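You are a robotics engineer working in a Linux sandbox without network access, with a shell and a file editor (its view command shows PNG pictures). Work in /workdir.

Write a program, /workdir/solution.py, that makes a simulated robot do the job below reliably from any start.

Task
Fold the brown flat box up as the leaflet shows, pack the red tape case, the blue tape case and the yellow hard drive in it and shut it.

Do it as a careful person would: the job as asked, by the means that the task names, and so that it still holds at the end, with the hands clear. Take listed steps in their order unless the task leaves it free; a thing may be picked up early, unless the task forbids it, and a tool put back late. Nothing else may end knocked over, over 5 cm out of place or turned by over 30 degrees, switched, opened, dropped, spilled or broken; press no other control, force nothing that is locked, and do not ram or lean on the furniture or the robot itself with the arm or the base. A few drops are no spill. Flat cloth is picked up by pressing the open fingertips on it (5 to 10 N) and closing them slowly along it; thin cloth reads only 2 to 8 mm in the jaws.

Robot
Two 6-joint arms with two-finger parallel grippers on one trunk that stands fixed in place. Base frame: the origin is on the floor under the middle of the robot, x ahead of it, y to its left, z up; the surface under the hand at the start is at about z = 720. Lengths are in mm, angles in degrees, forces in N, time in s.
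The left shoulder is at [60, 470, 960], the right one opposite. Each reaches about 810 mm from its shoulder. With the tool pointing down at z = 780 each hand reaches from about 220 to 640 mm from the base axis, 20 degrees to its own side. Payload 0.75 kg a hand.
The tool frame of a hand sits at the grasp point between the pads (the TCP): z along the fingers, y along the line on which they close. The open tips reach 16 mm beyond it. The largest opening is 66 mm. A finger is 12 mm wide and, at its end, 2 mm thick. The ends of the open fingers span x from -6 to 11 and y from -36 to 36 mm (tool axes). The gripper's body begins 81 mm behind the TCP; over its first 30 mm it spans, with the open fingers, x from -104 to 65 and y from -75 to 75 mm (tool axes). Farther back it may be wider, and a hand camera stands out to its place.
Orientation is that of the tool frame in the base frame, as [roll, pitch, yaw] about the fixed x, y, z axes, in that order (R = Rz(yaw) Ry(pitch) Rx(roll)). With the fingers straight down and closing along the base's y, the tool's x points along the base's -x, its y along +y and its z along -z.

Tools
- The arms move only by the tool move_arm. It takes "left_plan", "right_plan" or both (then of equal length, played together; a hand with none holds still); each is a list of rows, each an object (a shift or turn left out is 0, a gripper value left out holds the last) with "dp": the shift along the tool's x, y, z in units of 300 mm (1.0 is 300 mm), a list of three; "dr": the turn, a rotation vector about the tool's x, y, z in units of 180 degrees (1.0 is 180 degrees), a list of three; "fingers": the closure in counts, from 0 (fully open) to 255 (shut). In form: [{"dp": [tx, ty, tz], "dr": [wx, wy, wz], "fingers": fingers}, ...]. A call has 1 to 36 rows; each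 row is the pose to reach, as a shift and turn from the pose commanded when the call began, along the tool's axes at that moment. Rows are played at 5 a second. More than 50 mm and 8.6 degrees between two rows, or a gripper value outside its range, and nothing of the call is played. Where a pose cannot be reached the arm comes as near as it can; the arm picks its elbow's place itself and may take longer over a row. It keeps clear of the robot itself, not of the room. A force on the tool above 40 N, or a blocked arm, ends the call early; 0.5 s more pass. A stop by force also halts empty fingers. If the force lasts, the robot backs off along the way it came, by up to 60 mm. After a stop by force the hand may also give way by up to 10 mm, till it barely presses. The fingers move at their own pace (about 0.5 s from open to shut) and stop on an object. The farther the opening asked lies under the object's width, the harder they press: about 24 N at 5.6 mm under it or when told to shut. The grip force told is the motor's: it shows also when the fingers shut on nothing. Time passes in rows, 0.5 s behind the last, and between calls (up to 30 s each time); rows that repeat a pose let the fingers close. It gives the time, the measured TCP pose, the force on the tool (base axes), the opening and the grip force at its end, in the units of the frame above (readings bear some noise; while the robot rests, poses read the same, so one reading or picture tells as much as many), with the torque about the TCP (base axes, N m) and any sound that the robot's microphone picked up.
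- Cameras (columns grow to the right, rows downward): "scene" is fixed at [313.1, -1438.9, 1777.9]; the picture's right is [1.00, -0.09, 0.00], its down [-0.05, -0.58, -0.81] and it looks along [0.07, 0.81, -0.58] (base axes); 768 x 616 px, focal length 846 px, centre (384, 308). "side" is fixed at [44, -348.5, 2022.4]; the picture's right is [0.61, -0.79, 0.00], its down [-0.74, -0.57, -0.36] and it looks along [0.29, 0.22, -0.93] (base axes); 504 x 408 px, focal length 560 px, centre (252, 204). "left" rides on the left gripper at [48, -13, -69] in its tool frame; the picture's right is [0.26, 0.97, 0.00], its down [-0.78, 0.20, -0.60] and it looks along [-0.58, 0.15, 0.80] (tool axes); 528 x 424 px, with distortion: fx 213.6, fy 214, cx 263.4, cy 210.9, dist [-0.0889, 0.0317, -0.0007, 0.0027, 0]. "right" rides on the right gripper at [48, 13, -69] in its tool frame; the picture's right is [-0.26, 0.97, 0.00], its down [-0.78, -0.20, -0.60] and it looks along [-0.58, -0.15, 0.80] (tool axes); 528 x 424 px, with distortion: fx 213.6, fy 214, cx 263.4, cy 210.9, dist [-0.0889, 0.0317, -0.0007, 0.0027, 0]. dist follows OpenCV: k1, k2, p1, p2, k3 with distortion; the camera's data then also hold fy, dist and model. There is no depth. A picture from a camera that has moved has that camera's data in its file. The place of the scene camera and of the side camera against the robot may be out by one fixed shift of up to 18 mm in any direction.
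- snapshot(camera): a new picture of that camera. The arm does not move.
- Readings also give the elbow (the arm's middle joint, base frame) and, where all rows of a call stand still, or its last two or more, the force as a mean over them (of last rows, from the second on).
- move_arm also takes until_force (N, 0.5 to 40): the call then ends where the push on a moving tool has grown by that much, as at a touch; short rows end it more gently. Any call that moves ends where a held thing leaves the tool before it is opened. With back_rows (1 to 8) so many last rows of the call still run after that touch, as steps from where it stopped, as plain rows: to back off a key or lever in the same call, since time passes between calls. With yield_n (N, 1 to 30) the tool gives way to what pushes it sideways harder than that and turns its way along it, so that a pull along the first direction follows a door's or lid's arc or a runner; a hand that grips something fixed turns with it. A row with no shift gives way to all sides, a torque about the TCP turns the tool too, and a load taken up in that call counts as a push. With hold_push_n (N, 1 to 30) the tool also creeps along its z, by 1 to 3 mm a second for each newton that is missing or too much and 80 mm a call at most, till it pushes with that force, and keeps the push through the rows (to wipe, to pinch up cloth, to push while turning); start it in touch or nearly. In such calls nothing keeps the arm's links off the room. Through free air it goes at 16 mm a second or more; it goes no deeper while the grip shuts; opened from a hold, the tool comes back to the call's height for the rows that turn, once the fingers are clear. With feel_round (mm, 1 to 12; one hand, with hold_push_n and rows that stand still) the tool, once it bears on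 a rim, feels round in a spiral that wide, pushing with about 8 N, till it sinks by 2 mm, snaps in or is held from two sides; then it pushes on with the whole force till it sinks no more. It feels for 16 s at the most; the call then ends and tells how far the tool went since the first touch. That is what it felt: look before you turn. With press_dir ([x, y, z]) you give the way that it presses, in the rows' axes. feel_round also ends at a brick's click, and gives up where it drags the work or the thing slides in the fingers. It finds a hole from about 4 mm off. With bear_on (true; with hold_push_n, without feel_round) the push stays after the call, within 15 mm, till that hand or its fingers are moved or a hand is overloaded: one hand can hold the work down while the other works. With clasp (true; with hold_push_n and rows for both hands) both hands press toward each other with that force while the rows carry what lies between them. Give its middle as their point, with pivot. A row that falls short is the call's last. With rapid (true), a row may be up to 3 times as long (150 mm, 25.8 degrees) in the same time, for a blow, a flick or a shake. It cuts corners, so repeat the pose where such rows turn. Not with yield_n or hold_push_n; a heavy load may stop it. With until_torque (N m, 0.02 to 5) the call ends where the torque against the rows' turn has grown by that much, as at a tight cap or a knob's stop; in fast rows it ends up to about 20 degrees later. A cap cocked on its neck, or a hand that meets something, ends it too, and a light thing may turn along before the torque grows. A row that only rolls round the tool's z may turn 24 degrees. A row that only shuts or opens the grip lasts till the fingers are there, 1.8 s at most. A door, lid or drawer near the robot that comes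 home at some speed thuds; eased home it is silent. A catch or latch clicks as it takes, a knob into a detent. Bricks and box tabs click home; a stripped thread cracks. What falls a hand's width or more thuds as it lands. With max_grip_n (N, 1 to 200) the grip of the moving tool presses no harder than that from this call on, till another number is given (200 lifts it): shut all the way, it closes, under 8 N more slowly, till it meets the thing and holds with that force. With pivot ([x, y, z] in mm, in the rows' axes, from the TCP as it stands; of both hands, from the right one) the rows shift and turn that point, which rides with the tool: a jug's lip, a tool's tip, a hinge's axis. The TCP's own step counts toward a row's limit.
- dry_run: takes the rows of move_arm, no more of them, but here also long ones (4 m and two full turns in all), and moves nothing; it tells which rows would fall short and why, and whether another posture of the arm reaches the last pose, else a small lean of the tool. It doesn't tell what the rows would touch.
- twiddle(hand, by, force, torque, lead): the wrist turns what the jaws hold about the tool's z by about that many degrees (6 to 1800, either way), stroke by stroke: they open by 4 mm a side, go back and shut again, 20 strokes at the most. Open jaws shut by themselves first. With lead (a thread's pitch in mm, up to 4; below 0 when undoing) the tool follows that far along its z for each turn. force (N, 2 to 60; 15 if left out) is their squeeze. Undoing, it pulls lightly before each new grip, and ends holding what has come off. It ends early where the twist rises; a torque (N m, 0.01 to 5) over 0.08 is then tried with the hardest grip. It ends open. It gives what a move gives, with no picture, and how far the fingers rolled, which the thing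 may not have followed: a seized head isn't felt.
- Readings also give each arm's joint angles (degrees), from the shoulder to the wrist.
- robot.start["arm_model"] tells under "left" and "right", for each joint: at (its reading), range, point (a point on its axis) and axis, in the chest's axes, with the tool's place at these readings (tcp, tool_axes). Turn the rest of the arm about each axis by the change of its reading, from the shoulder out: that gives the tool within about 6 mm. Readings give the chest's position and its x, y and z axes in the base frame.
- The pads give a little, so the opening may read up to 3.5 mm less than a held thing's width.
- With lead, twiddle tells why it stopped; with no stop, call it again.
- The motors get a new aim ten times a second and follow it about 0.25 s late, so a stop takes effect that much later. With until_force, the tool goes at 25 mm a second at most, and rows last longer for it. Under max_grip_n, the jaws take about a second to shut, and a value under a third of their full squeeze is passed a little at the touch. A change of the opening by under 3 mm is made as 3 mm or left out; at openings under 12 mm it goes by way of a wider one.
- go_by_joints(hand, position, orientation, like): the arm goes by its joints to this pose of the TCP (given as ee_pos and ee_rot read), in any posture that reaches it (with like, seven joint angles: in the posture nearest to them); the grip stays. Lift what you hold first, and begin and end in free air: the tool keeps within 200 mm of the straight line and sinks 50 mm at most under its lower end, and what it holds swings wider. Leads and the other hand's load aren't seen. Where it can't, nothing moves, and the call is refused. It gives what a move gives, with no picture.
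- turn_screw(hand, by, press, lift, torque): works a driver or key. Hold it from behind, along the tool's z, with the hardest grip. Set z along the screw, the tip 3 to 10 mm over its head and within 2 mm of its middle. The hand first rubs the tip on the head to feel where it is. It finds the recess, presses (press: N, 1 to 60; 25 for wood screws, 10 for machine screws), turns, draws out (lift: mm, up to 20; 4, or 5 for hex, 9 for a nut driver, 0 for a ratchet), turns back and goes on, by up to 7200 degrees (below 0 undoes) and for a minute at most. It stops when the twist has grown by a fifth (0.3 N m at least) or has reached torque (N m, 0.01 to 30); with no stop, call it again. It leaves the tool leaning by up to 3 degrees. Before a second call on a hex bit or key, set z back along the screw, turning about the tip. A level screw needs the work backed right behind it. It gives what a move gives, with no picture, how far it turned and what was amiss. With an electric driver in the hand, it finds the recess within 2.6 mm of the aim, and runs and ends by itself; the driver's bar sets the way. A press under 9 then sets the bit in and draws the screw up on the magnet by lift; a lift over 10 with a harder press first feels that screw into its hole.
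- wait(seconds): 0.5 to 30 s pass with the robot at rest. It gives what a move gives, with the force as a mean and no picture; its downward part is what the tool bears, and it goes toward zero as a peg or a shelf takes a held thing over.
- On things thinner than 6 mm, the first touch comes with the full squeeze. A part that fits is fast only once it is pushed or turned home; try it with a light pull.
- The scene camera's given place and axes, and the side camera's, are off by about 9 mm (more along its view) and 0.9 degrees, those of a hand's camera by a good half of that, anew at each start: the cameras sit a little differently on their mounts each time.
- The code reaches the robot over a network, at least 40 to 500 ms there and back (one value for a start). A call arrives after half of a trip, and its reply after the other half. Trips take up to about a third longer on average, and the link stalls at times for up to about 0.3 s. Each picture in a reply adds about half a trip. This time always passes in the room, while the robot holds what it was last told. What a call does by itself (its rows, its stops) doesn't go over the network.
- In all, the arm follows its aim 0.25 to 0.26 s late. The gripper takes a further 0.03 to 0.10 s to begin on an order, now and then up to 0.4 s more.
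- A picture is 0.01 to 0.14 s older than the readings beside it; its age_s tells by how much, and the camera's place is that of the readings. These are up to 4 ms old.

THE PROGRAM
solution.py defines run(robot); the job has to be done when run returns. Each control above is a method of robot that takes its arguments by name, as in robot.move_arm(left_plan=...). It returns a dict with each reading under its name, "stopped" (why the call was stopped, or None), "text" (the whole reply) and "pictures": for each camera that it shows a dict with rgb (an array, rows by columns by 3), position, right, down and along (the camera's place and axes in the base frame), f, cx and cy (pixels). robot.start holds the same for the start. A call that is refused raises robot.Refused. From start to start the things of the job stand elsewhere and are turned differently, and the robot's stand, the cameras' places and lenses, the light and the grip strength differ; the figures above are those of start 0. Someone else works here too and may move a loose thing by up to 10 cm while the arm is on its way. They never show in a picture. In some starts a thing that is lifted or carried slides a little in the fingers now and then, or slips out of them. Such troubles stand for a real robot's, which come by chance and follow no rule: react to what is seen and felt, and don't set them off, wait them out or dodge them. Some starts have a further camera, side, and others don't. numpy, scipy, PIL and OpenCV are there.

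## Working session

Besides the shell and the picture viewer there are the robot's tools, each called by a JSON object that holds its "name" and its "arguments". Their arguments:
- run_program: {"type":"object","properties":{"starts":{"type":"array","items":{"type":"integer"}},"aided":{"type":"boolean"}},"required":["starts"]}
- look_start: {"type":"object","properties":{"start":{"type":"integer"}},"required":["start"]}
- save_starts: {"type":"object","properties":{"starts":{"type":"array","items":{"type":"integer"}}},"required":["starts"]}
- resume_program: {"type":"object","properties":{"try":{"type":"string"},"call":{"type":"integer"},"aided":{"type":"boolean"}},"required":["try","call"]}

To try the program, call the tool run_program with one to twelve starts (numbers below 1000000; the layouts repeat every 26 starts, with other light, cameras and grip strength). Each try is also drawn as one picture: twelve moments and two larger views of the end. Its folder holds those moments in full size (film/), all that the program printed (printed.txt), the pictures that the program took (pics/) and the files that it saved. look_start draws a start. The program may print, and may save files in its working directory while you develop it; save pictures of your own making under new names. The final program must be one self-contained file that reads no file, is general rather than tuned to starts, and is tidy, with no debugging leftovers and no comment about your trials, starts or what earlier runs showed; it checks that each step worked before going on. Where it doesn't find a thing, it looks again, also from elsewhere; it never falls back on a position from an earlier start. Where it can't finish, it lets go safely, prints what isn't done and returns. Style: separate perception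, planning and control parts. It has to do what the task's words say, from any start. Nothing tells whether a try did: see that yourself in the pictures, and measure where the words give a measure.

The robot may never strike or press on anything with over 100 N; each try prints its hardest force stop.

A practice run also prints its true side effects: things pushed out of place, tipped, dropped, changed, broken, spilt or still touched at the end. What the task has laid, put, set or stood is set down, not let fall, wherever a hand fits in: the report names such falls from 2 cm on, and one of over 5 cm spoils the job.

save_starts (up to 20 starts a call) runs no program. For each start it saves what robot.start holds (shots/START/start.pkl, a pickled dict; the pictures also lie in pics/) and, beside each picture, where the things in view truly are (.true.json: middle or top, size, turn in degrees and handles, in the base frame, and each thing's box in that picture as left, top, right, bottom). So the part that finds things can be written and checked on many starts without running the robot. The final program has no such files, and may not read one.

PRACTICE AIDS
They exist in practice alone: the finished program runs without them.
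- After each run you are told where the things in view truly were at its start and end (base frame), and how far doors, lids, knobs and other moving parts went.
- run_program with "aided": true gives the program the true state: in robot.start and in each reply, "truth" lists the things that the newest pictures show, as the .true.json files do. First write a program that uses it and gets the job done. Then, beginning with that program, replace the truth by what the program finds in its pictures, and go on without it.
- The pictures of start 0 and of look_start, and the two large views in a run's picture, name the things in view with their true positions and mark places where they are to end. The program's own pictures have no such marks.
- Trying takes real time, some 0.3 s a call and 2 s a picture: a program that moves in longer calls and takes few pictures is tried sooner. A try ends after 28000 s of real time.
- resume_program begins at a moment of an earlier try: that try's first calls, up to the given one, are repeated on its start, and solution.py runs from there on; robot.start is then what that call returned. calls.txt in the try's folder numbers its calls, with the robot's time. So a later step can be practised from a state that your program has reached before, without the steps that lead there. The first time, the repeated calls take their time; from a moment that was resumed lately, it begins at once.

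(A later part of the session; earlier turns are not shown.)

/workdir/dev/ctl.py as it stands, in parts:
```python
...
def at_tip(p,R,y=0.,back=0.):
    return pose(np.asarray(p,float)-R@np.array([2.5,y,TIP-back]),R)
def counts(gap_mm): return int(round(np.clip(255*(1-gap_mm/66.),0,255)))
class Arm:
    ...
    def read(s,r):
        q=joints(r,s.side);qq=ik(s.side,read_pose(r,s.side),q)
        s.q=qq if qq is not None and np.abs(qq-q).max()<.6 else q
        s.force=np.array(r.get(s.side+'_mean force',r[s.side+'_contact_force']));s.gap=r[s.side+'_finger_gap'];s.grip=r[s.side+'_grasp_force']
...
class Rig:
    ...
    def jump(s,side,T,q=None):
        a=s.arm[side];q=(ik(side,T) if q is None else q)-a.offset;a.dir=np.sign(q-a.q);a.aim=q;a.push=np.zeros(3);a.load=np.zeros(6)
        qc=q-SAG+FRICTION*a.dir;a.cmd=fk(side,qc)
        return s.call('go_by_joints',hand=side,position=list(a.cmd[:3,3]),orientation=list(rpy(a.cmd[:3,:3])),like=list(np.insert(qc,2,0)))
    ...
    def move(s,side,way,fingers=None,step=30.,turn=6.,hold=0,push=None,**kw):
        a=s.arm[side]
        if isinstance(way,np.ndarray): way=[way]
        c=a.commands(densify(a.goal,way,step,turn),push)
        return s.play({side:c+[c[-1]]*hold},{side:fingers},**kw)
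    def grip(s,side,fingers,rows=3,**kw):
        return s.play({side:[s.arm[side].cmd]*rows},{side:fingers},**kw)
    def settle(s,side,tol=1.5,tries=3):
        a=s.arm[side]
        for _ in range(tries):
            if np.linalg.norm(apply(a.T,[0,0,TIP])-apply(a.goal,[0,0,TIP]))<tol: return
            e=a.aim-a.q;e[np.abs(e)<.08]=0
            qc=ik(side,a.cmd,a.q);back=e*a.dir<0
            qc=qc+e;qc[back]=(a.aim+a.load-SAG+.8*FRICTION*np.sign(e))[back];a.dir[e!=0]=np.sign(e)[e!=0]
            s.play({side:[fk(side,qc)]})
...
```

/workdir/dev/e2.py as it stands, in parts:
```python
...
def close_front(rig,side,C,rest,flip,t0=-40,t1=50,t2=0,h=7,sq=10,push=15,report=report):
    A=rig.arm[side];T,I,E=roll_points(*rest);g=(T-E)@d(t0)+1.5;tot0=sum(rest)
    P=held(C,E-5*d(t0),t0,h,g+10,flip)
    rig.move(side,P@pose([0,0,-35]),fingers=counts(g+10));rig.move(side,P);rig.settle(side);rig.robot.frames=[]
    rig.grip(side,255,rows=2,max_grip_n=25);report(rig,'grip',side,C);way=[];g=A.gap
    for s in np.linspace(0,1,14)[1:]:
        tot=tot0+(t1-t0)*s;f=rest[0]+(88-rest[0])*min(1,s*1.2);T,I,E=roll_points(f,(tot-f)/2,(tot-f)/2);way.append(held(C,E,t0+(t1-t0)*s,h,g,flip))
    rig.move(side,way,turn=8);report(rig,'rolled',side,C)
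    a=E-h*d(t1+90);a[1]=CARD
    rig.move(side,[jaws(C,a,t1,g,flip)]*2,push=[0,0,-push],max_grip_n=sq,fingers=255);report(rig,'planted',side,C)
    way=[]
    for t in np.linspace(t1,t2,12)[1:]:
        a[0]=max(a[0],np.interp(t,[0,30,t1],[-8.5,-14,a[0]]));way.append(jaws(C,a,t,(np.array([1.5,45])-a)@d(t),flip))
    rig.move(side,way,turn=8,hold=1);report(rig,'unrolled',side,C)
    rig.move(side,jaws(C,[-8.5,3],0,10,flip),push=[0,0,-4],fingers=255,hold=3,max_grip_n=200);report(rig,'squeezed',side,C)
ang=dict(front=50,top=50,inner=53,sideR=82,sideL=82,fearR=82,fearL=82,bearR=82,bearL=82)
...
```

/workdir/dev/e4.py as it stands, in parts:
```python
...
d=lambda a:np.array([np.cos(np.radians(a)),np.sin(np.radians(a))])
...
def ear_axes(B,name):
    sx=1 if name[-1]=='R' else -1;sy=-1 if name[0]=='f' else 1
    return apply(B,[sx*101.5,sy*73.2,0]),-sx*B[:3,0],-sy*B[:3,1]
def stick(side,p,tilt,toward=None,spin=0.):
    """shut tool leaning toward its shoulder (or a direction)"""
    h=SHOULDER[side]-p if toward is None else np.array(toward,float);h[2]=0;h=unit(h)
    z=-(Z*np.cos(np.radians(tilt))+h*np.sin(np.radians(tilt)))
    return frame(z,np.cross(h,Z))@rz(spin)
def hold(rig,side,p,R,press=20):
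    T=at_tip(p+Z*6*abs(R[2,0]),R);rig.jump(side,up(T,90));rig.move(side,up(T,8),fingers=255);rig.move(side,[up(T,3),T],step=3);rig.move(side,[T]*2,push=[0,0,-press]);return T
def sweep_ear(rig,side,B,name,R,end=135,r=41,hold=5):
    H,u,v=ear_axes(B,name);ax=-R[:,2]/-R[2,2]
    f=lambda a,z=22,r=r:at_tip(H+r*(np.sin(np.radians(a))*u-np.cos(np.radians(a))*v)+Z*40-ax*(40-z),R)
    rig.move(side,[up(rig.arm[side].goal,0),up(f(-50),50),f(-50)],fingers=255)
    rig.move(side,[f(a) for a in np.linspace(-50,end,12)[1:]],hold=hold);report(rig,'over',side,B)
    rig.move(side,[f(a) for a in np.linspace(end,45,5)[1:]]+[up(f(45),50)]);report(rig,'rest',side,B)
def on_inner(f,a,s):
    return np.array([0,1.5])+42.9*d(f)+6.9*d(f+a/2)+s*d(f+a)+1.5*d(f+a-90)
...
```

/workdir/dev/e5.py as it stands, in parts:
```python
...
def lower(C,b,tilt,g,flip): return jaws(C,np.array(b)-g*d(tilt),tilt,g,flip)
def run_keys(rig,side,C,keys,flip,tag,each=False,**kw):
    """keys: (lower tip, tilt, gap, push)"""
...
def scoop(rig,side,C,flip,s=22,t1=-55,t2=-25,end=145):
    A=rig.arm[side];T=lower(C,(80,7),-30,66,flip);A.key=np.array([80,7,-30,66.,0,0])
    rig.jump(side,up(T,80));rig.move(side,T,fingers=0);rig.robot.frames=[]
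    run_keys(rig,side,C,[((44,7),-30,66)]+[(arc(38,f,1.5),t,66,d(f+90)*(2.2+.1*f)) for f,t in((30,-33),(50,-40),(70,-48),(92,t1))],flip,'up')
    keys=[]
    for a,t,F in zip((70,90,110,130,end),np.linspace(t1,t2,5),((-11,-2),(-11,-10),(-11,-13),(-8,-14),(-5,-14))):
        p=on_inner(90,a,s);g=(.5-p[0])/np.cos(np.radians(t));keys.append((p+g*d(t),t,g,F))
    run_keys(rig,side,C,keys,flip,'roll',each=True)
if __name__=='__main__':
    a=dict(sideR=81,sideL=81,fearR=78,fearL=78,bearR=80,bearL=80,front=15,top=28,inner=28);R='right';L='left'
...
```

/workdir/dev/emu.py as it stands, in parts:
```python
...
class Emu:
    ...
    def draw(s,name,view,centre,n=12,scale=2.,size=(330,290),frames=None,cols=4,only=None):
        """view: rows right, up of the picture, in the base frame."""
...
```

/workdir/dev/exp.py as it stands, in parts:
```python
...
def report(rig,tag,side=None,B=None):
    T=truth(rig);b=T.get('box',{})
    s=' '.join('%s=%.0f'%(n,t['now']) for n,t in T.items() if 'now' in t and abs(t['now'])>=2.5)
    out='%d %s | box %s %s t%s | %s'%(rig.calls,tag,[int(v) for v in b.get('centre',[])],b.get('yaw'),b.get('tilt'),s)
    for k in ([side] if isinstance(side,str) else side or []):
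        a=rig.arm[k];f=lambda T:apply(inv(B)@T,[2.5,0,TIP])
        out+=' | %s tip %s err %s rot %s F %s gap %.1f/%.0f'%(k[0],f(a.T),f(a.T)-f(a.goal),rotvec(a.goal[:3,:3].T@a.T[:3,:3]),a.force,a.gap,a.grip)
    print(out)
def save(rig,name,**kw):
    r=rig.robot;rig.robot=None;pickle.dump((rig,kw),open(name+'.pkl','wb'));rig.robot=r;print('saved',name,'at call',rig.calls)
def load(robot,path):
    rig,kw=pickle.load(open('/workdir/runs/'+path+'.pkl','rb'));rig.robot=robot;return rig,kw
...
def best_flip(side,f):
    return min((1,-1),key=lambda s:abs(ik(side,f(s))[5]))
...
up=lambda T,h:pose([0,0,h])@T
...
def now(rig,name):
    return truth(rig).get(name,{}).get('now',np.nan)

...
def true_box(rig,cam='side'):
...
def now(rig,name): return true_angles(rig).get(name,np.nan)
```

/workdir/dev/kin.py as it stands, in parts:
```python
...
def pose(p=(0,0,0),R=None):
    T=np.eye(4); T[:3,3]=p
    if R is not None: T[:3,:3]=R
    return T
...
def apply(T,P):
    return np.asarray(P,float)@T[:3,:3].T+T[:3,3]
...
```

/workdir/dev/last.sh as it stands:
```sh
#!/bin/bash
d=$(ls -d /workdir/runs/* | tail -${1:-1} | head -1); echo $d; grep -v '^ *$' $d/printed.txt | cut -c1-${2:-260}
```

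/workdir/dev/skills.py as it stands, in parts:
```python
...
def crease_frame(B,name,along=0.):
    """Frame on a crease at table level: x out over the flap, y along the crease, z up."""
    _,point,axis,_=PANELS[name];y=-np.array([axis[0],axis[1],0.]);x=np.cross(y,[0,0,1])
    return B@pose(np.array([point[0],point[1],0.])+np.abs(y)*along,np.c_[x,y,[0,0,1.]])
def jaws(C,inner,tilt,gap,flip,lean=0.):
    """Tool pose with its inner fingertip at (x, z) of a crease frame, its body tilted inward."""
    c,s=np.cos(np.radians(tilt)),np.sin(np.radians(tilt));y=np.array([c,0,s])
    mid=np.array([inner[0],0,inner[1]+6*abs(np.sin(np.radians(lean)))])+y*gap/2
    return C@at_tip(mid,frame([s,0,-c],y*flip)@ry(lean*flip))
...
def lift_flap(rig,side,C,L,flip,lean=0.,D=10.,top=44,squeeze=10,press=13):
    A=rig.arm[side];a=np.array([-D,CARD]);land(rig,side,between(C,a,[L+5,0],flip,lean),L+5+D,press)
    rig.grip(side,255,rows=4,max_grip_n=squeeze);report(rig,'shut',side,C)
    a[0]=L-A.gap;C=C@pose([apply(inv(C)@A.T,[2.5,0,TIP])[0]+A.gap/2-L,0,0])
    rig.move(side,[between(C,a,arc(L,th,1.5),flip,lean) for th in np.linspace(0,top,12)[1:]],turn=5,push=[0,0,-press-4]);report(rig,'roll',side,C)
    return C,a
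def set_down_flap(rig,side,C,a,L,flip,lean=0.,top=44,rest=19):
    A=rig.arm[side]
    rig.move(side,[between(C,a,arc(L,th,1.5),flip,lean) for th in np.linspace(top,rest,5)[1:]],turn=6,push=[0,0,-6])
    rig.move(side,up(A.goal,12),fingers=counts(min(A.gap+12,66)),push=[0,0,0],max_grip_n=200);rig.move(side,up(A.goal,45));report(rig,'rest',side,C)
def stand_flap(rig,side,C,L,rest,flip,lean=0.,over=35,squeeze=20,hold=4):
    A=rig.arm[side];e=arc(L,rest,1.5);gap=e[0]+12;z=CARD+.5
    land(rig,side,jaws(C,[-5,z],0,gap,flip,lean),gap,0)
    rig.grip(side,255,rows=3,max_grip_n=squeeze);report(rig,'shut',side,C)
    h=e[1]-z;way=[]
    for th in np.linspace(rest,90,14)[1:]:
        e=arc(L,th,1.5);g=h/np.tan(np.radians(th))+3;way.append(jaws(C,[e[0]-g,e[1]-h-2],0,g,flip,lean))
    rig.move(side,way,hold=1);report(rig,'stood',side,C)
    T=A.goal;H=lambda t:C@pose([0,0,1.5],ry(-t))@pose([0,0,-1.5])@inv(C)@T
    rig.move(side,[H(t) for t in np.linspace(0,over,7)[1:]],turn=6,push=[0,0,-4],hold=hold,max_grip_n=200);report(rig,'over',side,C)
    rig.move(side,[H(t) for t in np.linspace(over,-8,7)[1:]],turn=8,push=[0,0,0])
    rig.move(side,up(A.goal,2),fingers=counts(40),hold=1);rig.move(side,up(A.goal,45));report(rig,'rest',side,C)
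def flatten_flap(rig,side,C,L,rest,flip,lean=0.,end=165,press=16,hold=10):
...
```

View /workdir/viz/a.png

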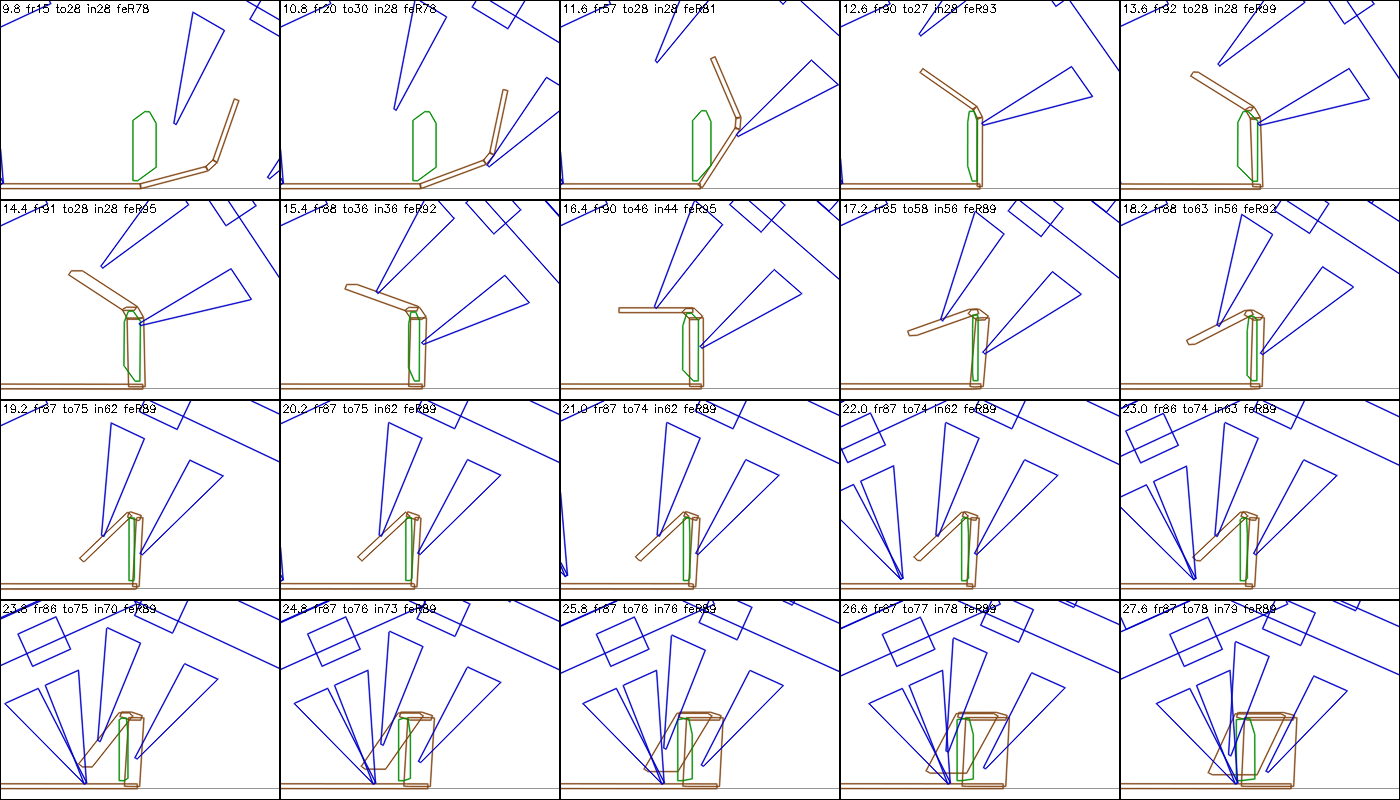

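```bash
cd /workdir/dev; cat > e6.py <<'E'
from e5 import *
def end_point(f,a,L=43.6,out=0.): return np.array([0,1.5])+42.9*d(f)+6.9*d(f+a/2)+L*d(f+a)+out*d(f+a-90)
def crease_top(rig,side,C,flip,t=-30,L=40.7,N=9):
    A=rig.arm[side];x0=49.8+L;T=lower(C,(x0+7,1),t,66,flip);A.key=np.array([x0+7,1,t,66.,0,0])
    rig.jump(side,up(T,70));rig.move(side,up(T,8),fingers=0);rig.settle(side);rig.robot.frames=[]
    run_keys(rig,side,C,[((x0+7,.8),t,66,(0,-4)),((x0-1,.8),t,66,(-N-3,-3))],flip,'edge')
    run_keys(rig,side,C,[(end_point(0,a,L-1,.7),t,66,-N*d(a)+(1+a/22)*d(a+90)) for a in (10,20,30,40,50,60,70)],flip,'carry',hold=0) if 0 else run_keys(rig,side,C,[(end_point(0,a,L-1,.7),t,66,-N*d(a)+(1+a/22)*d(a+90)) for a in (10,20,30,40,50,60,70)],flip,'carry')
    run_keys(rig,side,C,[(end_point(0,a,L+o,.7),t,66,-n*d(a)) for a,o,n in ((50,0,6),(30,0,3),(25,14,0))]+[((x0+12,7),t,66)],flip,'rest')
    run_keys(rig,side,C,[((x0-14,6),t,66),((66,22),t,66,(-2,1)),((45,40),t,66,(-4,1)),((22,48),t,66,(-5,0)),((12,50),t,66,(-5,0))],flip,'over',each=True)
    run_keys(rig,side,C,[((45,45),t,66),((80,35),t,66),((80,7),t,66)],flip,'rest')
def straddle(rig,side,C,flip,lean=0.):
    T=jaws(C,(-45,12),3,56,flip,lean);rig.move(side,up(rig.arm[side].goal,70),push=[0,0,0]);report(rig,'free',side,C)
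    rig.jump(side,up(T,60));rig.move(side,T,fingers=counts(56));report(rig,'astride',side,C)
    G=np.linspace(56,6,8)[1:];rig.move(side,[jaws(C,(2-g,6+g/9),3,g,flip,lean) for g in G],fingers=[counts(g) for g in G]+[255],hold=3);report(rig,'squeezed',side,C)
if __name__=='__main__':
    a=dict(sideR=81,sideL=81,fearR=78,fearL=78,bearR=80,bearL=80);R='right';L='left'
    robot=Emu((380,-170,-178),angles=a);robot.film=True;rig=Rig(robot);B=true_box(rig);C=crease_frame(B,'front',30)
    p=apply(B,[10,10,3]);hold(rig,R,p,stick(R,p,25,B[:3,1],90),20);report(rig,'hold',R,C)
    flip=best_flip(L,lambda s:jaws(C,[0,50],-30,0,s));crease_top(rig,L,C,flip);F=robot.frames
    scoop(rig,L,C,flip,end=155);C2=crease_frame(true_box(rig),'front',-60)
    straddle(rig,R,C2,best_flip(R,lambda s:jaws(C2,[0,50],0,0,s)))
    print(robot.latched)
    robot.draw('a',[C[:3,0],[0,0,1]],apply(C,[40,0,50]),n=20,cols=5,size=(280,200),scale=1.6,only=('floor','front','top','inner','fearR'),frames=F)
E
time python3 e6.py | sed 's/bear.=[0-9]* //g' | cut -c1-250
```

```text
5 hold | box [380, -169, 721] -178.0 t0 | sideR=81 fearR=78 sideL=81 fearL=78 | r tip [-86.4 -20.    3.2] err [ 0.1 -0.   0.2] rot [ 0. -0. -0.] F [ 0.2  0.3 20.1] gap -1.6/19
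8 edge | box [380, -170, 721] -178.2 t0 | sideR=81 fearR=78 sideL=81 fearL=78 | l tip [60.9  2.4 17.6] err [-0.1  2.4  0.3] rot [-0.2  0.2  0.2] F [-2.4 12.6  5.4] gap 67.2/5
9 carry | box [380, -170, 721] -178.3 t0 | top=29 inner=36 sideR=81 fearR=78 sideL=81 fearL=78 | l tip [37.4  2.1 57.2] err [ 3.1  2.1 -1.8] rot [-0.7  0.5  0. ] F [-0.2 10.3  8.9] gap 66.5/2
10 rest | box [380, -170, 721] -178.2 t0 | top=9 inner=14 sideR=81 fearR=78 sideL=81 fearL=78 | l tip [73.9 -0.  23.5] err [-0. -0.  0.] rot [ 0. -0.  0.] F [0. 0. 0.] gap 66.0/0
11 over | box [380, -170, 721] -178.2 t0 | top=10 inner=15 sideR=81 fearR=78 sideL=81 fearL=78 | l tip [49.2 -0.3 21.6] err [ 1.3 -0.3 -0.9] rot [-0.2  0.  -0. ] F [-0.1  1.1  0.1] gap 66.1/0
12 over | box [380, -170, 721] -178.2 t0 | front=9 top=18 inner=22 sideR=81 fearR=78 sideL=81 fearL=78 | l tip [36.8 -0.5 40.3] err [-0.6 -0.5  1.8] rot [ 0.2 -0.1  0.1] F [-0.1  2.7  0.3] gap 66.3/1
13 over | box [382, -170, 721] -178.7 t0 | front=26 top=29 inner=30 sideR=81 fearR=78 sideL=81 fearL=78 | l tip [16.4 -3.3 62.3] err [-0.1 -3.3  5.8] rot [ 0.3 -0.3  0.3] F [1.1 7.7 3.6] gap 66.6/2
14 over | box [384, -170, 721] -179.6 t0 | front=50 top=38 inner=32 sideR=81 fearR=79 sideL=81 fearL=79 | l tip [-9.1 -7.2 76. ] err [-2.5 -7.2 11.5] rot [ 1.1 -1.   0.4] F [1.1 6.2 5.2] gap 66.3/1
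15 over | box [384, -170, 721] -179.5 t0 | front=60 top=39 inner=32 sideR=80 fearR=82 sideL=80 fearL=82 | l tip [-19.6  -6.5  78.4] err [-3.  -6.5 11.9] rot [ 1.1 -1.   0.4] F [-0.1  5.6  4.9] gap 66.3/1
16 rest | box [382, -170, 721] -178.9 t0 | front=28 top=18 inner=15 sideR=81 fearR=78 sideL=81 fearL=78 | l tip [50.9 -0.3 24. ] err [-0.5 -0.3  0.5] rot [ 0.1 -0.   0. ] F [0. 0. 0.] gap 66.0/0
19 up | box [386, -170, 721] -179.8 t0 | front=89 top=17 inner=16 sideR=80 fearR=90 sideL=80 fearL=90 | l tip [-16.3  -5.7  66.7] err [ 2.4 -5.7  0.2] rot [-0.1 -0.5 -0. ] F [ 2.4 11.5  0.6] gap 66.7/3
20 roll | box [397, -171, 721] 178.5 t0 | front=91 top=12 inner=18 sideR=79 fearR=92 sideL=82 fearL=92 | l tip [-12.2 -17.2  61.9] err [ -0.4 -17.2  20.4] rot [ 2.1 -1.6 -2.2] F [ 4.3 14.8 12.6] gap 51.0/33
21 roll | box [408, -171, 721] 175.8 t0 | front=91 top=15 inner=22 sideR=80 fearR=92 sideL=82 fearL=92 | l tip [-13.8 -29.7  60.1] err [ -0.6 -29.7  24.3] rot [ 2.4 -3.3 -2. ] F [ 9.1 13.6 18.9] gap 51.2/33
22 roll | box [390, -171, 721] 179.0 t0 | front=92 top=19 inner=29 sideR=82 fearR=99 sideL=80 fearL=97 | l tip [-19.3 -12.6  55.8] err [ -6.1 -12.6  25. ] rot [ 1.8 -1.6  4.2] F [-5.6 28.9 39.6] gap 50.4/33
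23 roll | box [372, -172, 721] -176.1 t0 | front=92 top=23 inner=32 sideR=84 fearR=98 sideL=79 fearL=95 | l tip [-23.6   7.2  53.9] err [-11.8   7.2  27.4] rot [1.6 0.1 3. ] F [-13.8  27.1  43.3] gap 50.1/33
STOP 24 force limit in row 1
24 roll | box [363, -173, 721] -173.5 t0 | front=91 top=23 inner=32 sideR=85 fearR=92 sideL=80 fearL=94 | l tip [-25.2  17.2  53.8] err [0. 0. 0.] rot [0. 0. 0.] F [-10.5  16.2  22.7] gap 50.9/33
26 free | box [371, -194, 724] -174.4 t1 | front=56 top=33 inner=62 sideR=81 fearR=81 sideL=81 fearL=81 | r tip [-84.   53.6  72.9] err [ 0.   0.  -0.1] rot [ 0.  0. -0.] F [0. 0. 0.] gap -1.6/19
28 astride | box [361, -206, 729] 177.9 t3 | front=20 top=39 inner=96 back=-3 sideR=81 fearR=82 sideL=81 fearL=82 | r tip [ 7.2 -3.  39.9] err [24.3 -3.  26.5] rot [-3.3 -2.2 -0.5] F [-3.6 11.2 18.4] gap 54.8/5
29 squeezed | box [355, -211, 725] 179.5 t2 | front=19 top=38 inner=93 sideR=81 fearR=80 sideL=81 fearL=80 | r tip [ 6.  -3.4 16.2] err [ 7.  -3.4  9.4] rot [-1.  -0.9 -0.2] F [-0.1  2.   5.1] gap -1.7/18
False
real	0m6.519s
user	0m6.589s
sys	0m0.076s
```

View /workdir/viz/a.png

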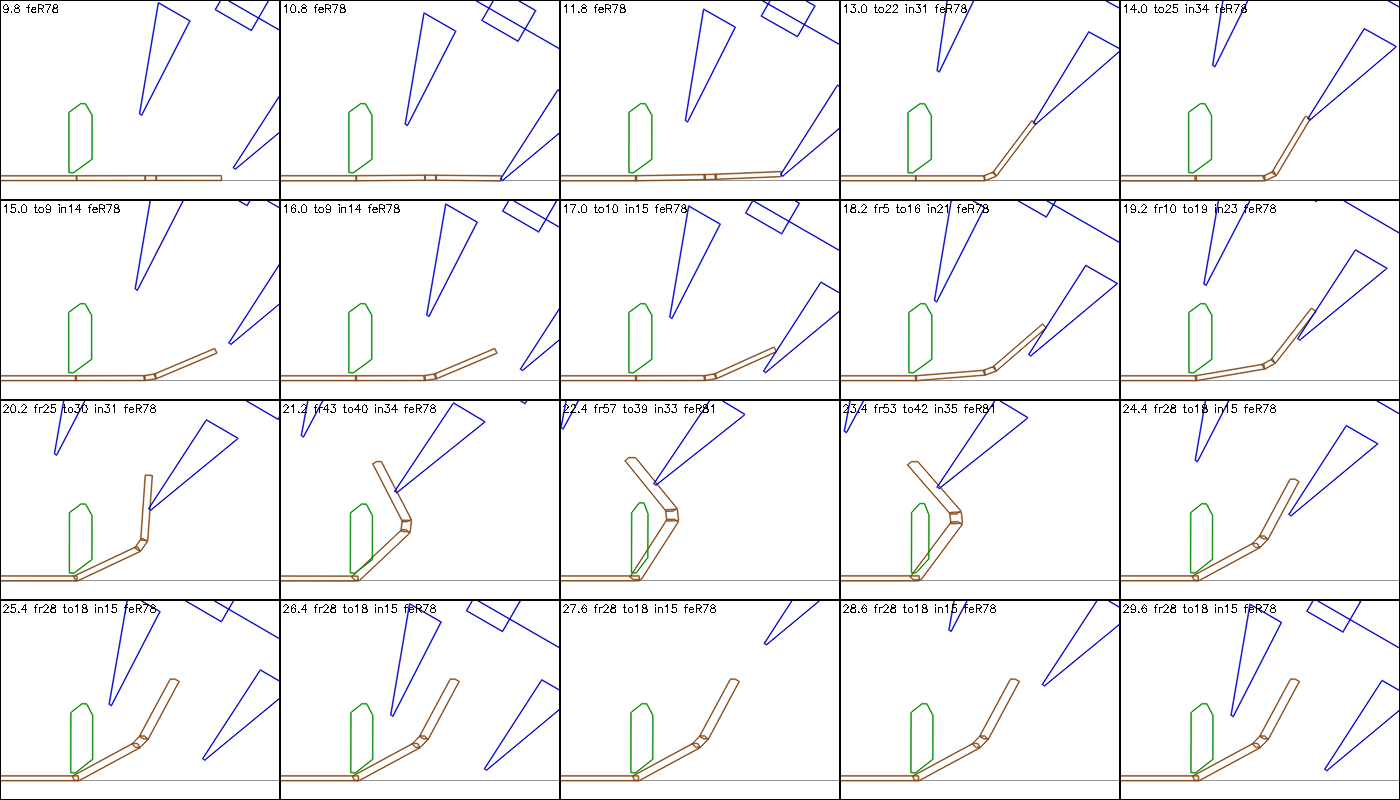

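```bash
cd /workdir/dev; python3 - <<'E'
s=open('e6.py').read()
s=s.replace("[((x0-14,6),t,66),((66,22),t,66,(-2,1)),((45,40),t,66,(-4,1)),((22,48),t,66,(-5,0)),((12,50),t,66,(-5,0))],flip,'over',each=True)","[((x0-14,6),t,66),((68,18),t,66,(-3,1)),((52,28),t,66,(-7,-1)),((36,29),t,66,(-8,-5)),((26,24),t,66,(-7,-8))],flip,'over',each=True)")
s=s.replace("[((45,45),t,66),((80,35),t,66),((80,7),t,66)]","[((50,36),t,66,(-3,0)),((80,35),t,66),((80,7),t,66)]")
open('e6.py','w').write(s)
s=open('e5.py').read()
s=s.replace("[((44,7),-30,66)]+[(arc(38,f,1.5),t,66,d(f+90)*(2.2+.1*f)) for f,t in((30,-33),","[((58,2.5),-30,66),((45,2.5),-30,66,(-3,0))]+[(arc(38,f,1.5),t,66,d(f+90)*(2.2+.1*f)) for f,t in((30,-33),")
s=s.replace("((-11,-2),(-11,-10),(-11,-13),(-8,-14),(-5,-14))","((-11,0),(-10,-8),(-8,-11),(-6,-13),(-4,-13))")
open('e5.py','w').write(s)
E
time python3 e6.py | sed 's/bear.=[0-9]* //g' | cut -c1-250
```

```text
5 hold | box [380, -169, 721] -178.0 t0 | sideR=81 fearR=78 sideL=81 fearL=78 | r tip [-86.4 -20.    3.2] err [ 0.1 -0.   0.2] rot [ 0. -0. -0.] F [ 0.2  0.3 20.1] gap -1.6/19
8 edge | box [380, -170, 721] -178.2 t0 | sideR=81 fearR=78 sideL=81 fearL=78 | l tip [60.9  2.4 17.6] err [-0.1  2.4  0.3] rot [-0.2  0.2  0.2] F [-2.4 12.6  5.4] gap 67.2/5
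9 carry | box [380, -170, 721] -178.3 t0 | top=29 inner=36 sideR=81 fearR=78 sideL=81 fearL=78 | l tip [37.4  2.1 57.2] err [ 3.1  2.1 -1.8] rot [-0.7  0.5  0. ] F [-0.2 10.3  8.9] gap 66.5/2
10 rest | box [380, -170, 721] -178.2 t0 | top=9 inner=14 sideR=81 fearR=78 sideL=81 fearL=78 | l tip [73.9 -0.  23.5] err [-0. -0.  0.] rot [ 0. -0.  0.] F [0. 0. 0.] gap 66.0/0
11 over | box [380, -170, 721] -178.2 t0 | top=10 inner=15 sideR=81 fearR=78 sideL=81 fearL=78 | l tip [49.2 -0.3 21.6] err [ 1.3 -0.3 -0.9] rot [-0.2  0.  -0. ] F [-0.1  1.1  0.1] gap 66.1/0
12 over | box [380, -170, 721] -178.2 t0 | front=8 top=17 inner=21 sideR=81 fearR=78 sideL=81 fearL=78 | l tip [37.5 -0.5 37.6] err [-1.9 -0.5  3.1] rot [ 0.4 -0.1  0.1] F [-0.1  2.6  0.3] gap 66.2/1
13 over | box [380, -170, 721] -178.2 t0 | front=16 top=20 inner=22 sideR=81 fearR=78 sideL=81 fearL=78 | l tip [25.2 -0.7 43.1] err [ 1.8 -0.7 -1.4] rot [-0.3  0.   0. ] F [0.2 8.3 1.2] gap 66.8/3
14 over | box [380, -170, 721] -178.0 t0 | front=24 top=16 inner=18 sideR=81 fearR=78 sideL=81 fearL=78 | l tip [13.9  0.7 35.1] err [  6.5   0.7 -10.4] rot [-1.3  0.4 -0. ] F [ 1.4  6.7 -0.5] gap 66.8/3
15 over | box [379, -170, 721] -178.0 t0 | front=23 top=16 inner=19 sideR=81 fearR=78 sideL=81 fearL=78 | l tip [ 7.3  2.2 23.1] err [  9.8   2.2 -17.4] rot [-2.1  0.7 -0.1] F [1.1 6.3 0.4] gap 66.7/3
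16 rest | box [379, -170, 721] -178.0 t0 | front=7 top=9 inner=14 sideR=81 fearR=78 sideL=81 fearL=78 | l tip [51.3 -0.3 23.7] err [-0.1 -0.3  0.2] rot [ 0. -0. -0.] F [0. 0. 0.] gap 66.0/0
19 up | box [379, -170, 721] -178.0 t0 | front=7 top=9 inner=14 sideR=81 fearR=78 sideL=81 fearL=78 | l tip [-29.    8.   77.2] err [-10.3   8.   10.6] rot [1.4 0.6 0.6] F [0. 0. 0.] gap 66.0/0
20 roll | box [379, -170, 721] -178.0 t0 | front=7 top=9 inner=14 sideR=81 fearR=78 sideL=81 fearL=78 | l tip [-22.8   7.1  53.4] err [-11.    7.1  12. ] rot [1.5 0.6 0.6] F [0. 0. 0.] gap 43.0/0
21 roll | box [379, -170, 721] -178.0 t0 | front=7 top=9 inner=14 sideR=82 fearR=78 sideL=81 fearL=78 | l tip [-14.8  10.2  27.3] err [-1.6 10.2 -8.6] rot [-0.6  0.9  0.2] F [0.3 0.1 0.2] gap 40.6/0
22 roll | box [379, -170, 721] -178.0 t0 | front=6 top=9 inner=14 sideR=82 fearR=77 sideL=81 fearL=78 | l tip [-10.6  10.   15.6] err [  2.6  10.  -15.2] rot [-1.3  1.   0.1] F [ 0.4 -0.3  1. ] gap 35.6/0
23 roll | box [379, -169, 721] -177.9 t0 | front=5 top=9 inner=14 sideR=81 fearR=79 sideL=81 fearL=78 | l tip [-9.4  9.8 11.6] err [  2.4   9.8 -14.9] rot [-1.2  0.9  0.1] F [ 0.3 -2.   3. ] gap 28.9/2
24 roll | box [379, -169, 721] -178.0 t0 | front=5 top=9 inner=14 sideR=80 fearR=81 sideL=81 fearL=78 | l tip [-6.2  9.9  7.7] err [  2.2   9.9 -14.7] rot [-1.1  0.9  0.2] F [-0.3 -2.   4.7] gap 19.2/2
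26 free | box [378, -169, 721] -178.6 t0 | front=4 top=9 inner=14 sideR=81 fearR=81 sideL=81 fearL=78 | r tip [-86.5  70.3  72.9] err [ 0.7  0.6 -0.1] rot [ 0.   0.1 -0.1] F [0. 0. 0.] gap -1.6/19
28 astride | box [378, -170, 721] -178.9 t0 | front=3 top=9 inner=14 sideR=81 fearR=81 sideL=81 fearL=78 | r tip [-17.3  -0.2  13.5] err [-0.2 -0.2  0. ] rot [ 0.1 -0.1 -0.1] F [0. 0. 0.] gap 55.9/0
29 squeezed | box [379, -168, 721] -177.5 t0 | front=3 top=9 inner=14 sideR=81 fearR=78 sideL=81 fearL=90 | r tip [-1.6  0.4  8.3] err [-0.6  0.4  1.5] rot [0.3 0.1 0.1] F [-3.1 -3.   8. ] gap 1.6/32
False
real	0m5.934s
user	0m6.075s
sys	0m0.056s
```

```bash
cd /workdir/dev; python3 - <<'E'
s=open('e6.py').read()
s=s.replace("[((x0-14,6),t,66),((68,18),t,66,(-3,1)),((52,28),t,66,(-7,-1)),((36,29),t,66,(-8,-5)),((26,24),t,66,(-7,-8))]","[((x0-6,10),t,66)]+[(on_inner(f,a,33),t,66,(2+a/25)*d(f+a+90)) for f,a in ((5,45),(12,65),(18,85),(20,105),(20,125))]")
s=s.replace("[((50,36),t,66,(-3,0)),((80,35),t,66),((80,7),t,66)]","[((45,50),t,66,(-3,0)),((80,45),t,66),((80,7),t,66)]")
open('e6.py','w').write(s)
E
time python3 e6.py | sed 's/bear.=[0-9]* //g' | cut -c1-250
```

```text
5 hold | box [380, -169, 721] -178.0 t0 | sideR=81 fearR=78 sideL=81 fearL=78 | r tip [-86.4 -20.    3.2] err [ 0.1 -0.   0.2] rot [ 0. -0. -0.] F [ 0.2  0.3 20.1] gap -1.6/19
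8 edge | box [380, -170, 721] -178.2 t0 | sideR=81 fearR=78 sideL=81 fearL=78 | l tip [60.9  2.4 17.6] err [-0.1  2.4  0.3] rot [-0.2  0.2  0.2] F [-2.4 12.6  5.4] gap 67.2/5
9 carry | box [380, -170, 721] -178.3 t0 | top=29 inner=36 sideR=81 fearR=78 sideL=81 fearL=78 | l tip [37.4  2.1 57.2] err [ 3.1  2.1 -1.8] rot [-0.7  0.5  0. ] F [-0.2 10.3  8.9] gap 66.5/2
10 rest | box [380, -170, 721] -178.2 t0 | top=9 inner=14 sideR=81 fearR=78 sideL=81 fearL=78 | l tip [73.9 -0.  23.5] err [-0. -0.  0.] rot [ 0. -0.  0.] F [0. 0. 0.] gap 66.0/0
11 over | box [380, -170, 721] -178.2 t0 | top=9 inner=14 sideR=81 fearR=78 sideL=81 fearL=78 | l tip [55.9 -0.  26.5] err [ 0. -0. -0.] rot [ 0.  0. -0.] F [0. 0. 0.] gap 66.0/0
12 over | box [380, -170, 721] -178.2 t0 | front=12 top=19 inner=23 sideR=81 fearR=78 sideL=81 fearL=78 | l tip [39.3 -0.2 54.5] err [-3.3 -0.2  5.2] rot [ 0.6 -0.2  0.1] F [-0.2  2.3 -0.2] gap 66.2/1
13 over | box [379, -170, 721] -178.0 t0 | front=21 top=26 inner=29 sideR=81 fearR=78 sideL=81 fearL=78 | l tip [24.8  0.7 68.1] err [-2.4  0.7  4.5] rot [ 0.4 -0.   0.1] F [-1.6  5.   1.8] gap 66.4/2
14 over | box [377, -170, 721] -177.1 t0 | front=25 top=41 inner=37 sideR=81 fearR=78 sideL=81 fearL=78 | l tip [ 6.5  4.9 73.4] err [-3.2  4.9  3.6] rot [0.3 0.3 0.1] F [-3.2  5.5  3.9] gap 66.3/1
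15 over | box [376, -170, 721] -176.8 t0 | front=25 top=55 inner=46 sideR=81 fearR=78 sideL=81 fearL=78 | l tip [-6.3  6.2 68.6] err [-2.4  6.2  1.5] rot [0.  0.5 0.2] F [-1.5  5.4  5.2] gap 66.2/1
16 over | box [376, -170, 721] -176.7 t0 | front=20 top=67 inner=57 sideR=81 fearR=79 sideL=81 fearL=79 | l tip [-13.9   6.3  58.2] err [-0.4  6.3 -1.5] rot [-0.4  0.6  0.1] F [-1.7  5.4  6.8] gap 66.2/1
17 rest | box [376, -170, 721] -176.7 t0 | front=8 top=34 inner=28 sideR=81 fearR=78 sideL=81 fearL=78 | l tip [51.5  0.1 23.4] err [ 0.1  0.1 -0.1] rot [-0.  0. -0.] F [0. 0. 0.] gap 66.0/0
20 up | box [381, -170, 721] -178.2 t0 | front=87 top=33 inner=28 sideR=81 fearR=91 sideL=81 fearL=91 | l tip [-16.3  -8.9  68.9] err [ 2.4 -8.9  2.3] rot [ 0.1 -0.9 -0. ] F [ 3.6 11.1  0.9] gap 66.6/3
21 roll | box [385, -171, 721] -179.2 t0 | front=91 top=33 inner=28 sideR=80 fearR=96 sideL=81 fearL=96 | l tip [-12.2 -14.2  59.5] err [ -0.4 -14.2  18.1] rot [ 1.7 -1.3 -0.2] F [ 3.3 15.2  9.4] gap 43.0/0
22 roll | box [386, -171, 721] -179.5 t0 | front=86 top=42 inner=36 sideR=82 fearR=89 sideL=82 fearL=89 | l tip [-11.2 -14.   42.6] err [  2.  -14.    6.8] rot [ 0.6 -1.5 -0.3] F [ 5.  12.4 10.2] gap 41.2/2
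23 roll | box [385, -171, 721] -179.5 t0 | front=85 top=58 inner=48 sideR=84 fearR=90 sideL=84 fearL=90 | l tip [-11.5 -11.5  33.2] err [  1.6 -11.5   2.5] rot [ 0.5 -1.2 -0.6] F [ 4.   6.8 11.8] gap 36.4/3
24 roll | box [381, -171, 721] -179.2 t0 | front=85 top=67 inner=56 sideR=87 fearR=89 sideL=87 fearL=89 | l tip [-11.2  -7.   29. ] err [ 0.6 -7.   2.5] rot [ 0.4 -0.8  0.2] F [ 2.5  5.5 12.7] gap 30.9/7
25 roll | box [374, -172, 721] -177.7 t0 | front=87 top=71 inner=74 sideR=88 fearR=89 sideL=88 fearL=89 | l tip [-10.    0.8  25.1] err [-1.6  0.8  2.7] rot [ 0.2 -0.   0.1] F [-2.   5.6 16.4] gap 22.9/14
27 free | box [370, -174, 721] -177.2 t0 | front=86 top=70 inner=75 sideR=88 fearR=89 sideL=87 fearL=89 | r tip [-84.6  64.6  72.9] err [ 0.   0.  -0.1] rot [ 0.  0. -0.] F [0. 0. 0.] gap -1.6/19
29 astride | box [365, -177, 721] -175.9 t0 | front=86 top=70 inner=76 sideR=89 fearR=89 sideL=87 fearL=89 | r tip [-17.3  -0.2  13.5] err [-0.2 -0.2  0. ] rot [ 0.1 -0.  -0.1] F [0. 0. 0.] gap 55.9/0
30 squeezed | box [362, -170, 721] -178.3 t0 | front=90 top=91 inner=91 sideR=90 fearR=90 sideL=90 fearL=90 | r tip [-2.   0.5  4.8] err [-1.   0.5 -2. ] rot [0.3 0.2 0.5] F [ 2.2  3.5 -1.5] gap 7.7/33
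True
real	0m6.859s
user	0m7.016s
sys	0m0.044s
```

```bash
cd /workdir/dev
sed -i 's/;rig.robot.frames=\[\]//' e4.py e5.py e6.py
python3 - <<'E'
s=open('skills.py').read()
s=s.replace("turn=5,push=[0,0,-press-4]);","turn=5,push=[0,0,-press-4],hold=8);")
s=s.replace("rig.grip(side,255,rows=3,max_grip_n=squeeze);report(rig,'shut',side,C)\n    h=","rig.grip(side,255,rows=3,max_grip_n=200);report(rig,'shut',side,C)\n    h=")
open('skills.py','w').write(s)
E
cat > ../solution.py <<'E'
import sys; sys.path.insert(0,'/workdir/dev')
from e6 import *
@guard
def run(robot):
    rig,kw=load(robot,'016_start17/sideR');cal=kw['cal'];R='right';L='left';A=rig.arm[R]
    B=true_box(rig);p=apply(B,[0,0,3]);T=hold(rig,R,p,stick(R,p,0),15);report(rig,'hold',R,B)
    rig.move(R,pose([372-B[0,3],-92-B[1,3],0])@T,step=10,push=[-5,-2,-15]);rig.move(R,[A.goal]*2,push=[0,0,0]);rig.move(R,up(A.goal,70));report(rig,'dragged',R,B)
    name,Ln,along='sideL',43.5,40;cf=lambda:crease_frame(true_box(rig),name,along)
    C=cf();flip=best_flip(R,lambda s:jaws(C,[0,3],0,50,s));rig.jump(R,up(jaws(C,[0,3],0,50,flip),90))
    C,a=lift_flap(rig,R,C,Ln,flip);set_down_flap(rig,R,C,a,Ln,flip)
    stand_flap(rig,R,cf(),Ln,now(rig,name),flip)
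    flatten_flap(rig,R,cf(),Ln,now(rig,name),flip)
    save(rig,name,cal=cal)
    B=true_box(rig);p=apply(B,[0,-150,3]);hold(rig,L,p,stick(L,p,20),15);report(rig,'hold',L,B)
    rig.jump(R,at_tip(apply(B,[0,0,90]),stick(R,p,10)))
    for name in ('fearR','bearR','fearL','bearL'): sweep_ear(rig,R,B,name,stick(R,ear_axes(B,name)[0],25 if name[-1]=='L' else 0))
    rig.move(L,up(rig.arm[L].goal,90),push=[0,0,0]);true_box(rig);report(rig,'ears')
    save(rig,'ears',cal=cal)
E
```

```text
(no output)
```

{"name": "resume_program", "arguments": {"try": "016_start17", "call": 70, "aided": true}}

```text
start 17: the program ran to its end; ended at 180 s after 50 calls; force stops 1, the hardest at 40 N; side effects: masters inner is still touched; picture: runs/017_start17/film.png
truly, at the start (base frame, mm): brown flat box middle [400.0, -77.0, 721.0], turned -178.0 degrees; red tape case middle [481.0, 347.0, 740.0], turned 28.0 degrees; brown flat box inside top [400.0, -79.0, 723.0], turned -178.0 degrees; blue tape case middle [521.0, 272.0, 740.0], turned 28.0 degrees; yellow hard drive middle [561.0, 197.0, 740.0], turned 28.0 degrees; brown flat box right side middle [277.0, -81.0, 721.0], turned to 0.0 degrees (shut 90.0, open 0.0); brown flat box right front ear middle [274.0, 19.0, 721.0], turned to -0.0 degrees (shut 90.0, open 0.0); brown flat box right back ear middle [280.0, -178.0, 721.0], turned to 0.0 degrees (shut 90.0, open 0.0); brown flat box front wall middle [397.0, 21.0, 721.0], turned to -0.0 degrees (shut 90.0, open 0.0); brown flat box wall top middle [397.0, 46.0, 721.0], turned to -0.0 degrees (shut 90.0, open 0.0); brown flat box back wall middle [403.0, -176.0, 721.0], turned to -0.0 degrees (shut 90.0, open 0.0); brown flat box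 inner wall middle [396.0, 70.0, 721.0], turned to 0.0 degrees (shut 90.0, open 0.0); brown flat box right lid wing middle [293.0, -275.0, 721.0], turned to 0.0 degrees (shut 90.0, open 0.0); brown flat box lid middle [406.0, -269.0, 721.0], turned to 0.0 degrees (shut 90.0, open 0.0); brown flat box left side middle [523.0, -74.0, 721.0], turned to 0.0 degrees (shut 90.0, open 0.0); small work board middle [521.0, 272.0, 726.0], turned 28.0 degrees
truly, at the end (base frame, mm): brown flat box middle [336.0, -92.0, 722.0], turned -177.0 degrees; red tape case middle [481.0, 347.0, 740.0], turned 28.0 degrees; brown flat box inside top [336.0, -94.0, 723.0], turned -177.0 degrees; blue tape case middle [521.0, 272.0, 740.0], turned 28.0 degrees; yellow hard drive middle [561.0, 197.0, 740.0], turned 28.0 degrees; brown flat box inner wall middle [328.0, 55.0, 721.0], turned to 0.1 degrees (shut 90.0, open 0.0); brown flat box wall top middle [329.0, 30.0, 721.0], turned to -0.0 degrees (shut 90.0, open 0.0); brown flat box front wall middle [330.0, 6.0, 721.0], turned to -0.0 degrees (shut 90.0, open 0.0); brown flat box right front ear middle [222.0, 1.0, 742.0], turned to -6.6 degrees (shut 90.0, open 0.0); brown flat box right side middle [231.0, -98.0, 743.0], turned to 80.1 degrees (shut 90.0, open 0.0); brown flat box left front ear middle [452.0, 15.0, 728.0], turned to 0.1 degrees (shut 90.0, open 0.0); brown flat box right back ear middle [234.0, -196.0, 742.0], turned to -6.8 degrees (shut 90.0, open 0.0); brown flat box left side middle [458.0, -86.0, 728.0], turned to 17.3 degrees (shut 90.0, open 0.0); brown flat box back wall middle [342.0, -191.0, 722.0], turned to 0.0 degrees (shut 90.0, open 0.0); brown flat box left back ear middle [463.0, -183.0,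 728.0], turned to 0.3 degrees (shut 90.0, open 0.0); brown flat box right lid wing middle [234.0, -293.0, 722.0], turned to 0.1 degrees (shut 90.0, open 0.0)
truly, parts that move: brown flat box right side turns from 90 (shut) to 0 (open) degrees: 0 at the start, 0 to 145.9 on the way, 80.1 at the end; brown flat box right front ear turns from 90 (shut) to 0 (open) degrees: -0 at the start, -20.9 to -0 on the way, -6.6 at the end; brown flat box right back ear turns from 90 (shut) to 0 (open) degrees: 0 at the start, -21.2 to 0.1 on the way, -6.8 at the end; brown flat box front wall turns from 90 (shut) to 0 (open) degrees: -0 at the start, -0 to 0.5 on the way, -0 at the end; brown flat box wall top turns from 90 (shut) to 0 (open) degrees: -0 at the start, -0.1 to -0 on the way, -0 at the end; brown flat box back wall turns from 90 (shut) to 0 (open) degrees: -0 at the start, -0 to 0.2 on the way, 0 at the end; brown flat box inner wall turns from 90 (shut) to 0 (open) degrees: 0 at the start, 0 to 0.1 on the way, 0.1 at the end; brown flat box right lid wing turns from 90 (shut) to 0 (open) degrees: 0 at the start, 0 to 0.1 on the way, 0.1 at the end
```

```bash
/workdir/dev/last.sh
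```

```text
/workdir/runs/017_start17
75 hold | box [416, -73, 721] -179.0 t0 | sideR=81 bearR=-7 fearR=-7 | r tip [0.8 1.  3. ] err [ 0.8  1.  -0. ] rot [ 0.1  0.1 -0. ] F [ 0.7  0.  24.3] gap 0.0/26
78 dragged | box [373, -92, 721] -177.0 t0 | sideR=81 bearR=-7 fearR=-7 | r tip [44.1 20.5 68.9] err [ 0.   1.9 -4.1] rot [ 0.1  0.3 -0.1] F [-1.   0.4 -2.3] gap 0.0/25
87 shut | box [375, -92, 721] -177.0 t0 | sideR=81 bearR=-7 | r tip [19.   0.6  1.5] err [-0.2  0.6 -0. ] rot [ 0.  -0.1  0.2] F [ 3.2  1.9 20.9] gap 51.7/9
88 roll | box [372, -95, 721] -178.0 t0 | sideL=17 sideR=81 bearR=-7 | r tip [ 3.5 -3.8  9.3] err [-8.6 -3.8 -7.5] rot [-1.3  0.3  0.4] F [3.  2.7 6.7] gap 17.5/0
91 rest | box [382, -93, 721] -177.0 t0 | sideL=13 sideR=81 bearR=-7 | r tip [15.5 -1.7 59.3] err [-1.2 -1.7 -6.4] rot [-0.6  0.5 -0. ] F [-0.4 -0.9 -3.1] gap 12.0/0
99 shut | box [378, -94, 721] -177.0 t0 | sideL=15 sideR=81 bearR=-7 | r tip [27.3  1.9  8.5] err [4.9 1.9 5. ] rot [ 1.1 -0.5 -0.1] F [ 3.8  2.  11.4] gap 19.9/34
100 stood | box [367, -95, 721] -177.0 t0 | sideL=15 sideR=80 bearR=-7 | r tip [-0.5 -1.9 30.6] err [-0.5 -1.9 -6. ] rot [-0.2  0.4 -0. ] F [ 6.   5.2 -2.6] gap 0.0/26
101 over | box [367, -95, 721] -177.0 t0 | sideL=15 sideR=80 bearR=-7 | r tip [-23.6  -3.5  21.5] err [-3.4 -3.5 -8.8] rot [-0.8  0.5 -0.1] F [ 2.8  3.9 -2.9] gap 0.0/26
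104 rest | box [367, -95, 721] -177.0 t0 | sideL=15 sideR=80 bearR=-7 | r tip [ 3.4 -1.6 75.4] err [-1.5 -1.6 -7.9] rot [-0.8  0.4  0.1] F [-0.7  0.  -1.5] gap 40.0/0
STOP 110 stopped in row 2 (right hand): the force on the tool passed its limit at 40 N (the readings are from after the stop); the commanded pose is now the measured one
110 flat | box [361, -95, 721] -177.0 t0 | sideL=17 sideR=80 bearR=-7 | r tip [13.1 -1.2  3.5] err [0. 0. 0.] rot [0. 0. 0.] F [ 0.  -0.9  1.9] gap 46.4/2
111 back | box [336, -92, 721] -177.0 t0 | sideL=37 sideR=80 bearR=-7 | r tip [-3.8  3.  16.8] err [ 5.4  3.  12.2] rot [ 0.8 -0.7  0.3] F [-0.7 -3.   9.5] gap 21.2/6
113 rest | box [336, -92, 721] -177.0 t0 | sideL=17 sideR=80 bearR=-7 | r tip [-5.7  3.1 69.8] err [3.6 3.1 8.2] rot [ 0.5 -0.7 -0.1] F [-1.2 -0.3 -2.9] gap 62.3/0
saved sideL at call 113
118 hold | box [336, -92, 721] -177.0 t0 | sideL=17 fearR=-7 sideR=80 | l tip [   0.9 -149.     5.2] err [0.9 1.  0.1] rot [-0.1  0.   0.2] F [ 4.7 -7.3 16.3] gap 0.0/25
TEXT 120 right hand out of reach, approached as far as the arm can: row 6 (row 6: the arm would meet the robot's body; short by 10.0 mm and 1.0 degrees)
Traceback (most recent call last):
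  File "/workdir/dev/exp.py", line 30, in run
    try: main(robot)
         ~~~~^^^^^^^
  File "solution.py", line 16, in run
    for name in ('fearR','bearR','fearL','bearL'): sweep_ear(rig,R,B,name,stick(R,ear_axes(B,name)[0],25 if name[-1]=='L' else 0))
                                                   ~~~~~~~~~^^^^^^^^^^^^^^^^^^^^^^^^^^^^^^^^^^^^^^^^^^^^^^^^^^^^^^^^^^^^^^^^^^^^^^
  File "/workdir/dev/e4.py", line 19, in sweep_ear
    rig.move(side,[up(rig.arm[side].goal,0),up(f(-50),50),f(-50)],fingers=255)
    ~~~~~~~~^^^^^^^^^^^^^^^^^^^^^^^^^^^^^^^^^^^^^^^^^^^^^^^^^^^^^^^^^^^^^^^^^^
  File "/workdir/dev/ctl.py", line 89, in move
    return s.play({side:c+[c[-1]]*hold},{side:fingers},**kw)
           ~~~~~~^^^^^^^^^^^^^^^^^^^^^^^^^^^^^^^^^^^^^^^^^^^
  File "/workdir/dev/ctl.py", line 79, in play
    r=s.call('move_arm',**args,**kw)
  File "/workdir/dev/ctl.py", line 56, in call
    if 'out of reach' in r['text'] and name=='move_arm': raise RuntimeError('fell short')
                                                         ^^^^^^^^^^^^^^^^^^^^^^^^^^^^^^^^
RuntimeError: fell short
```

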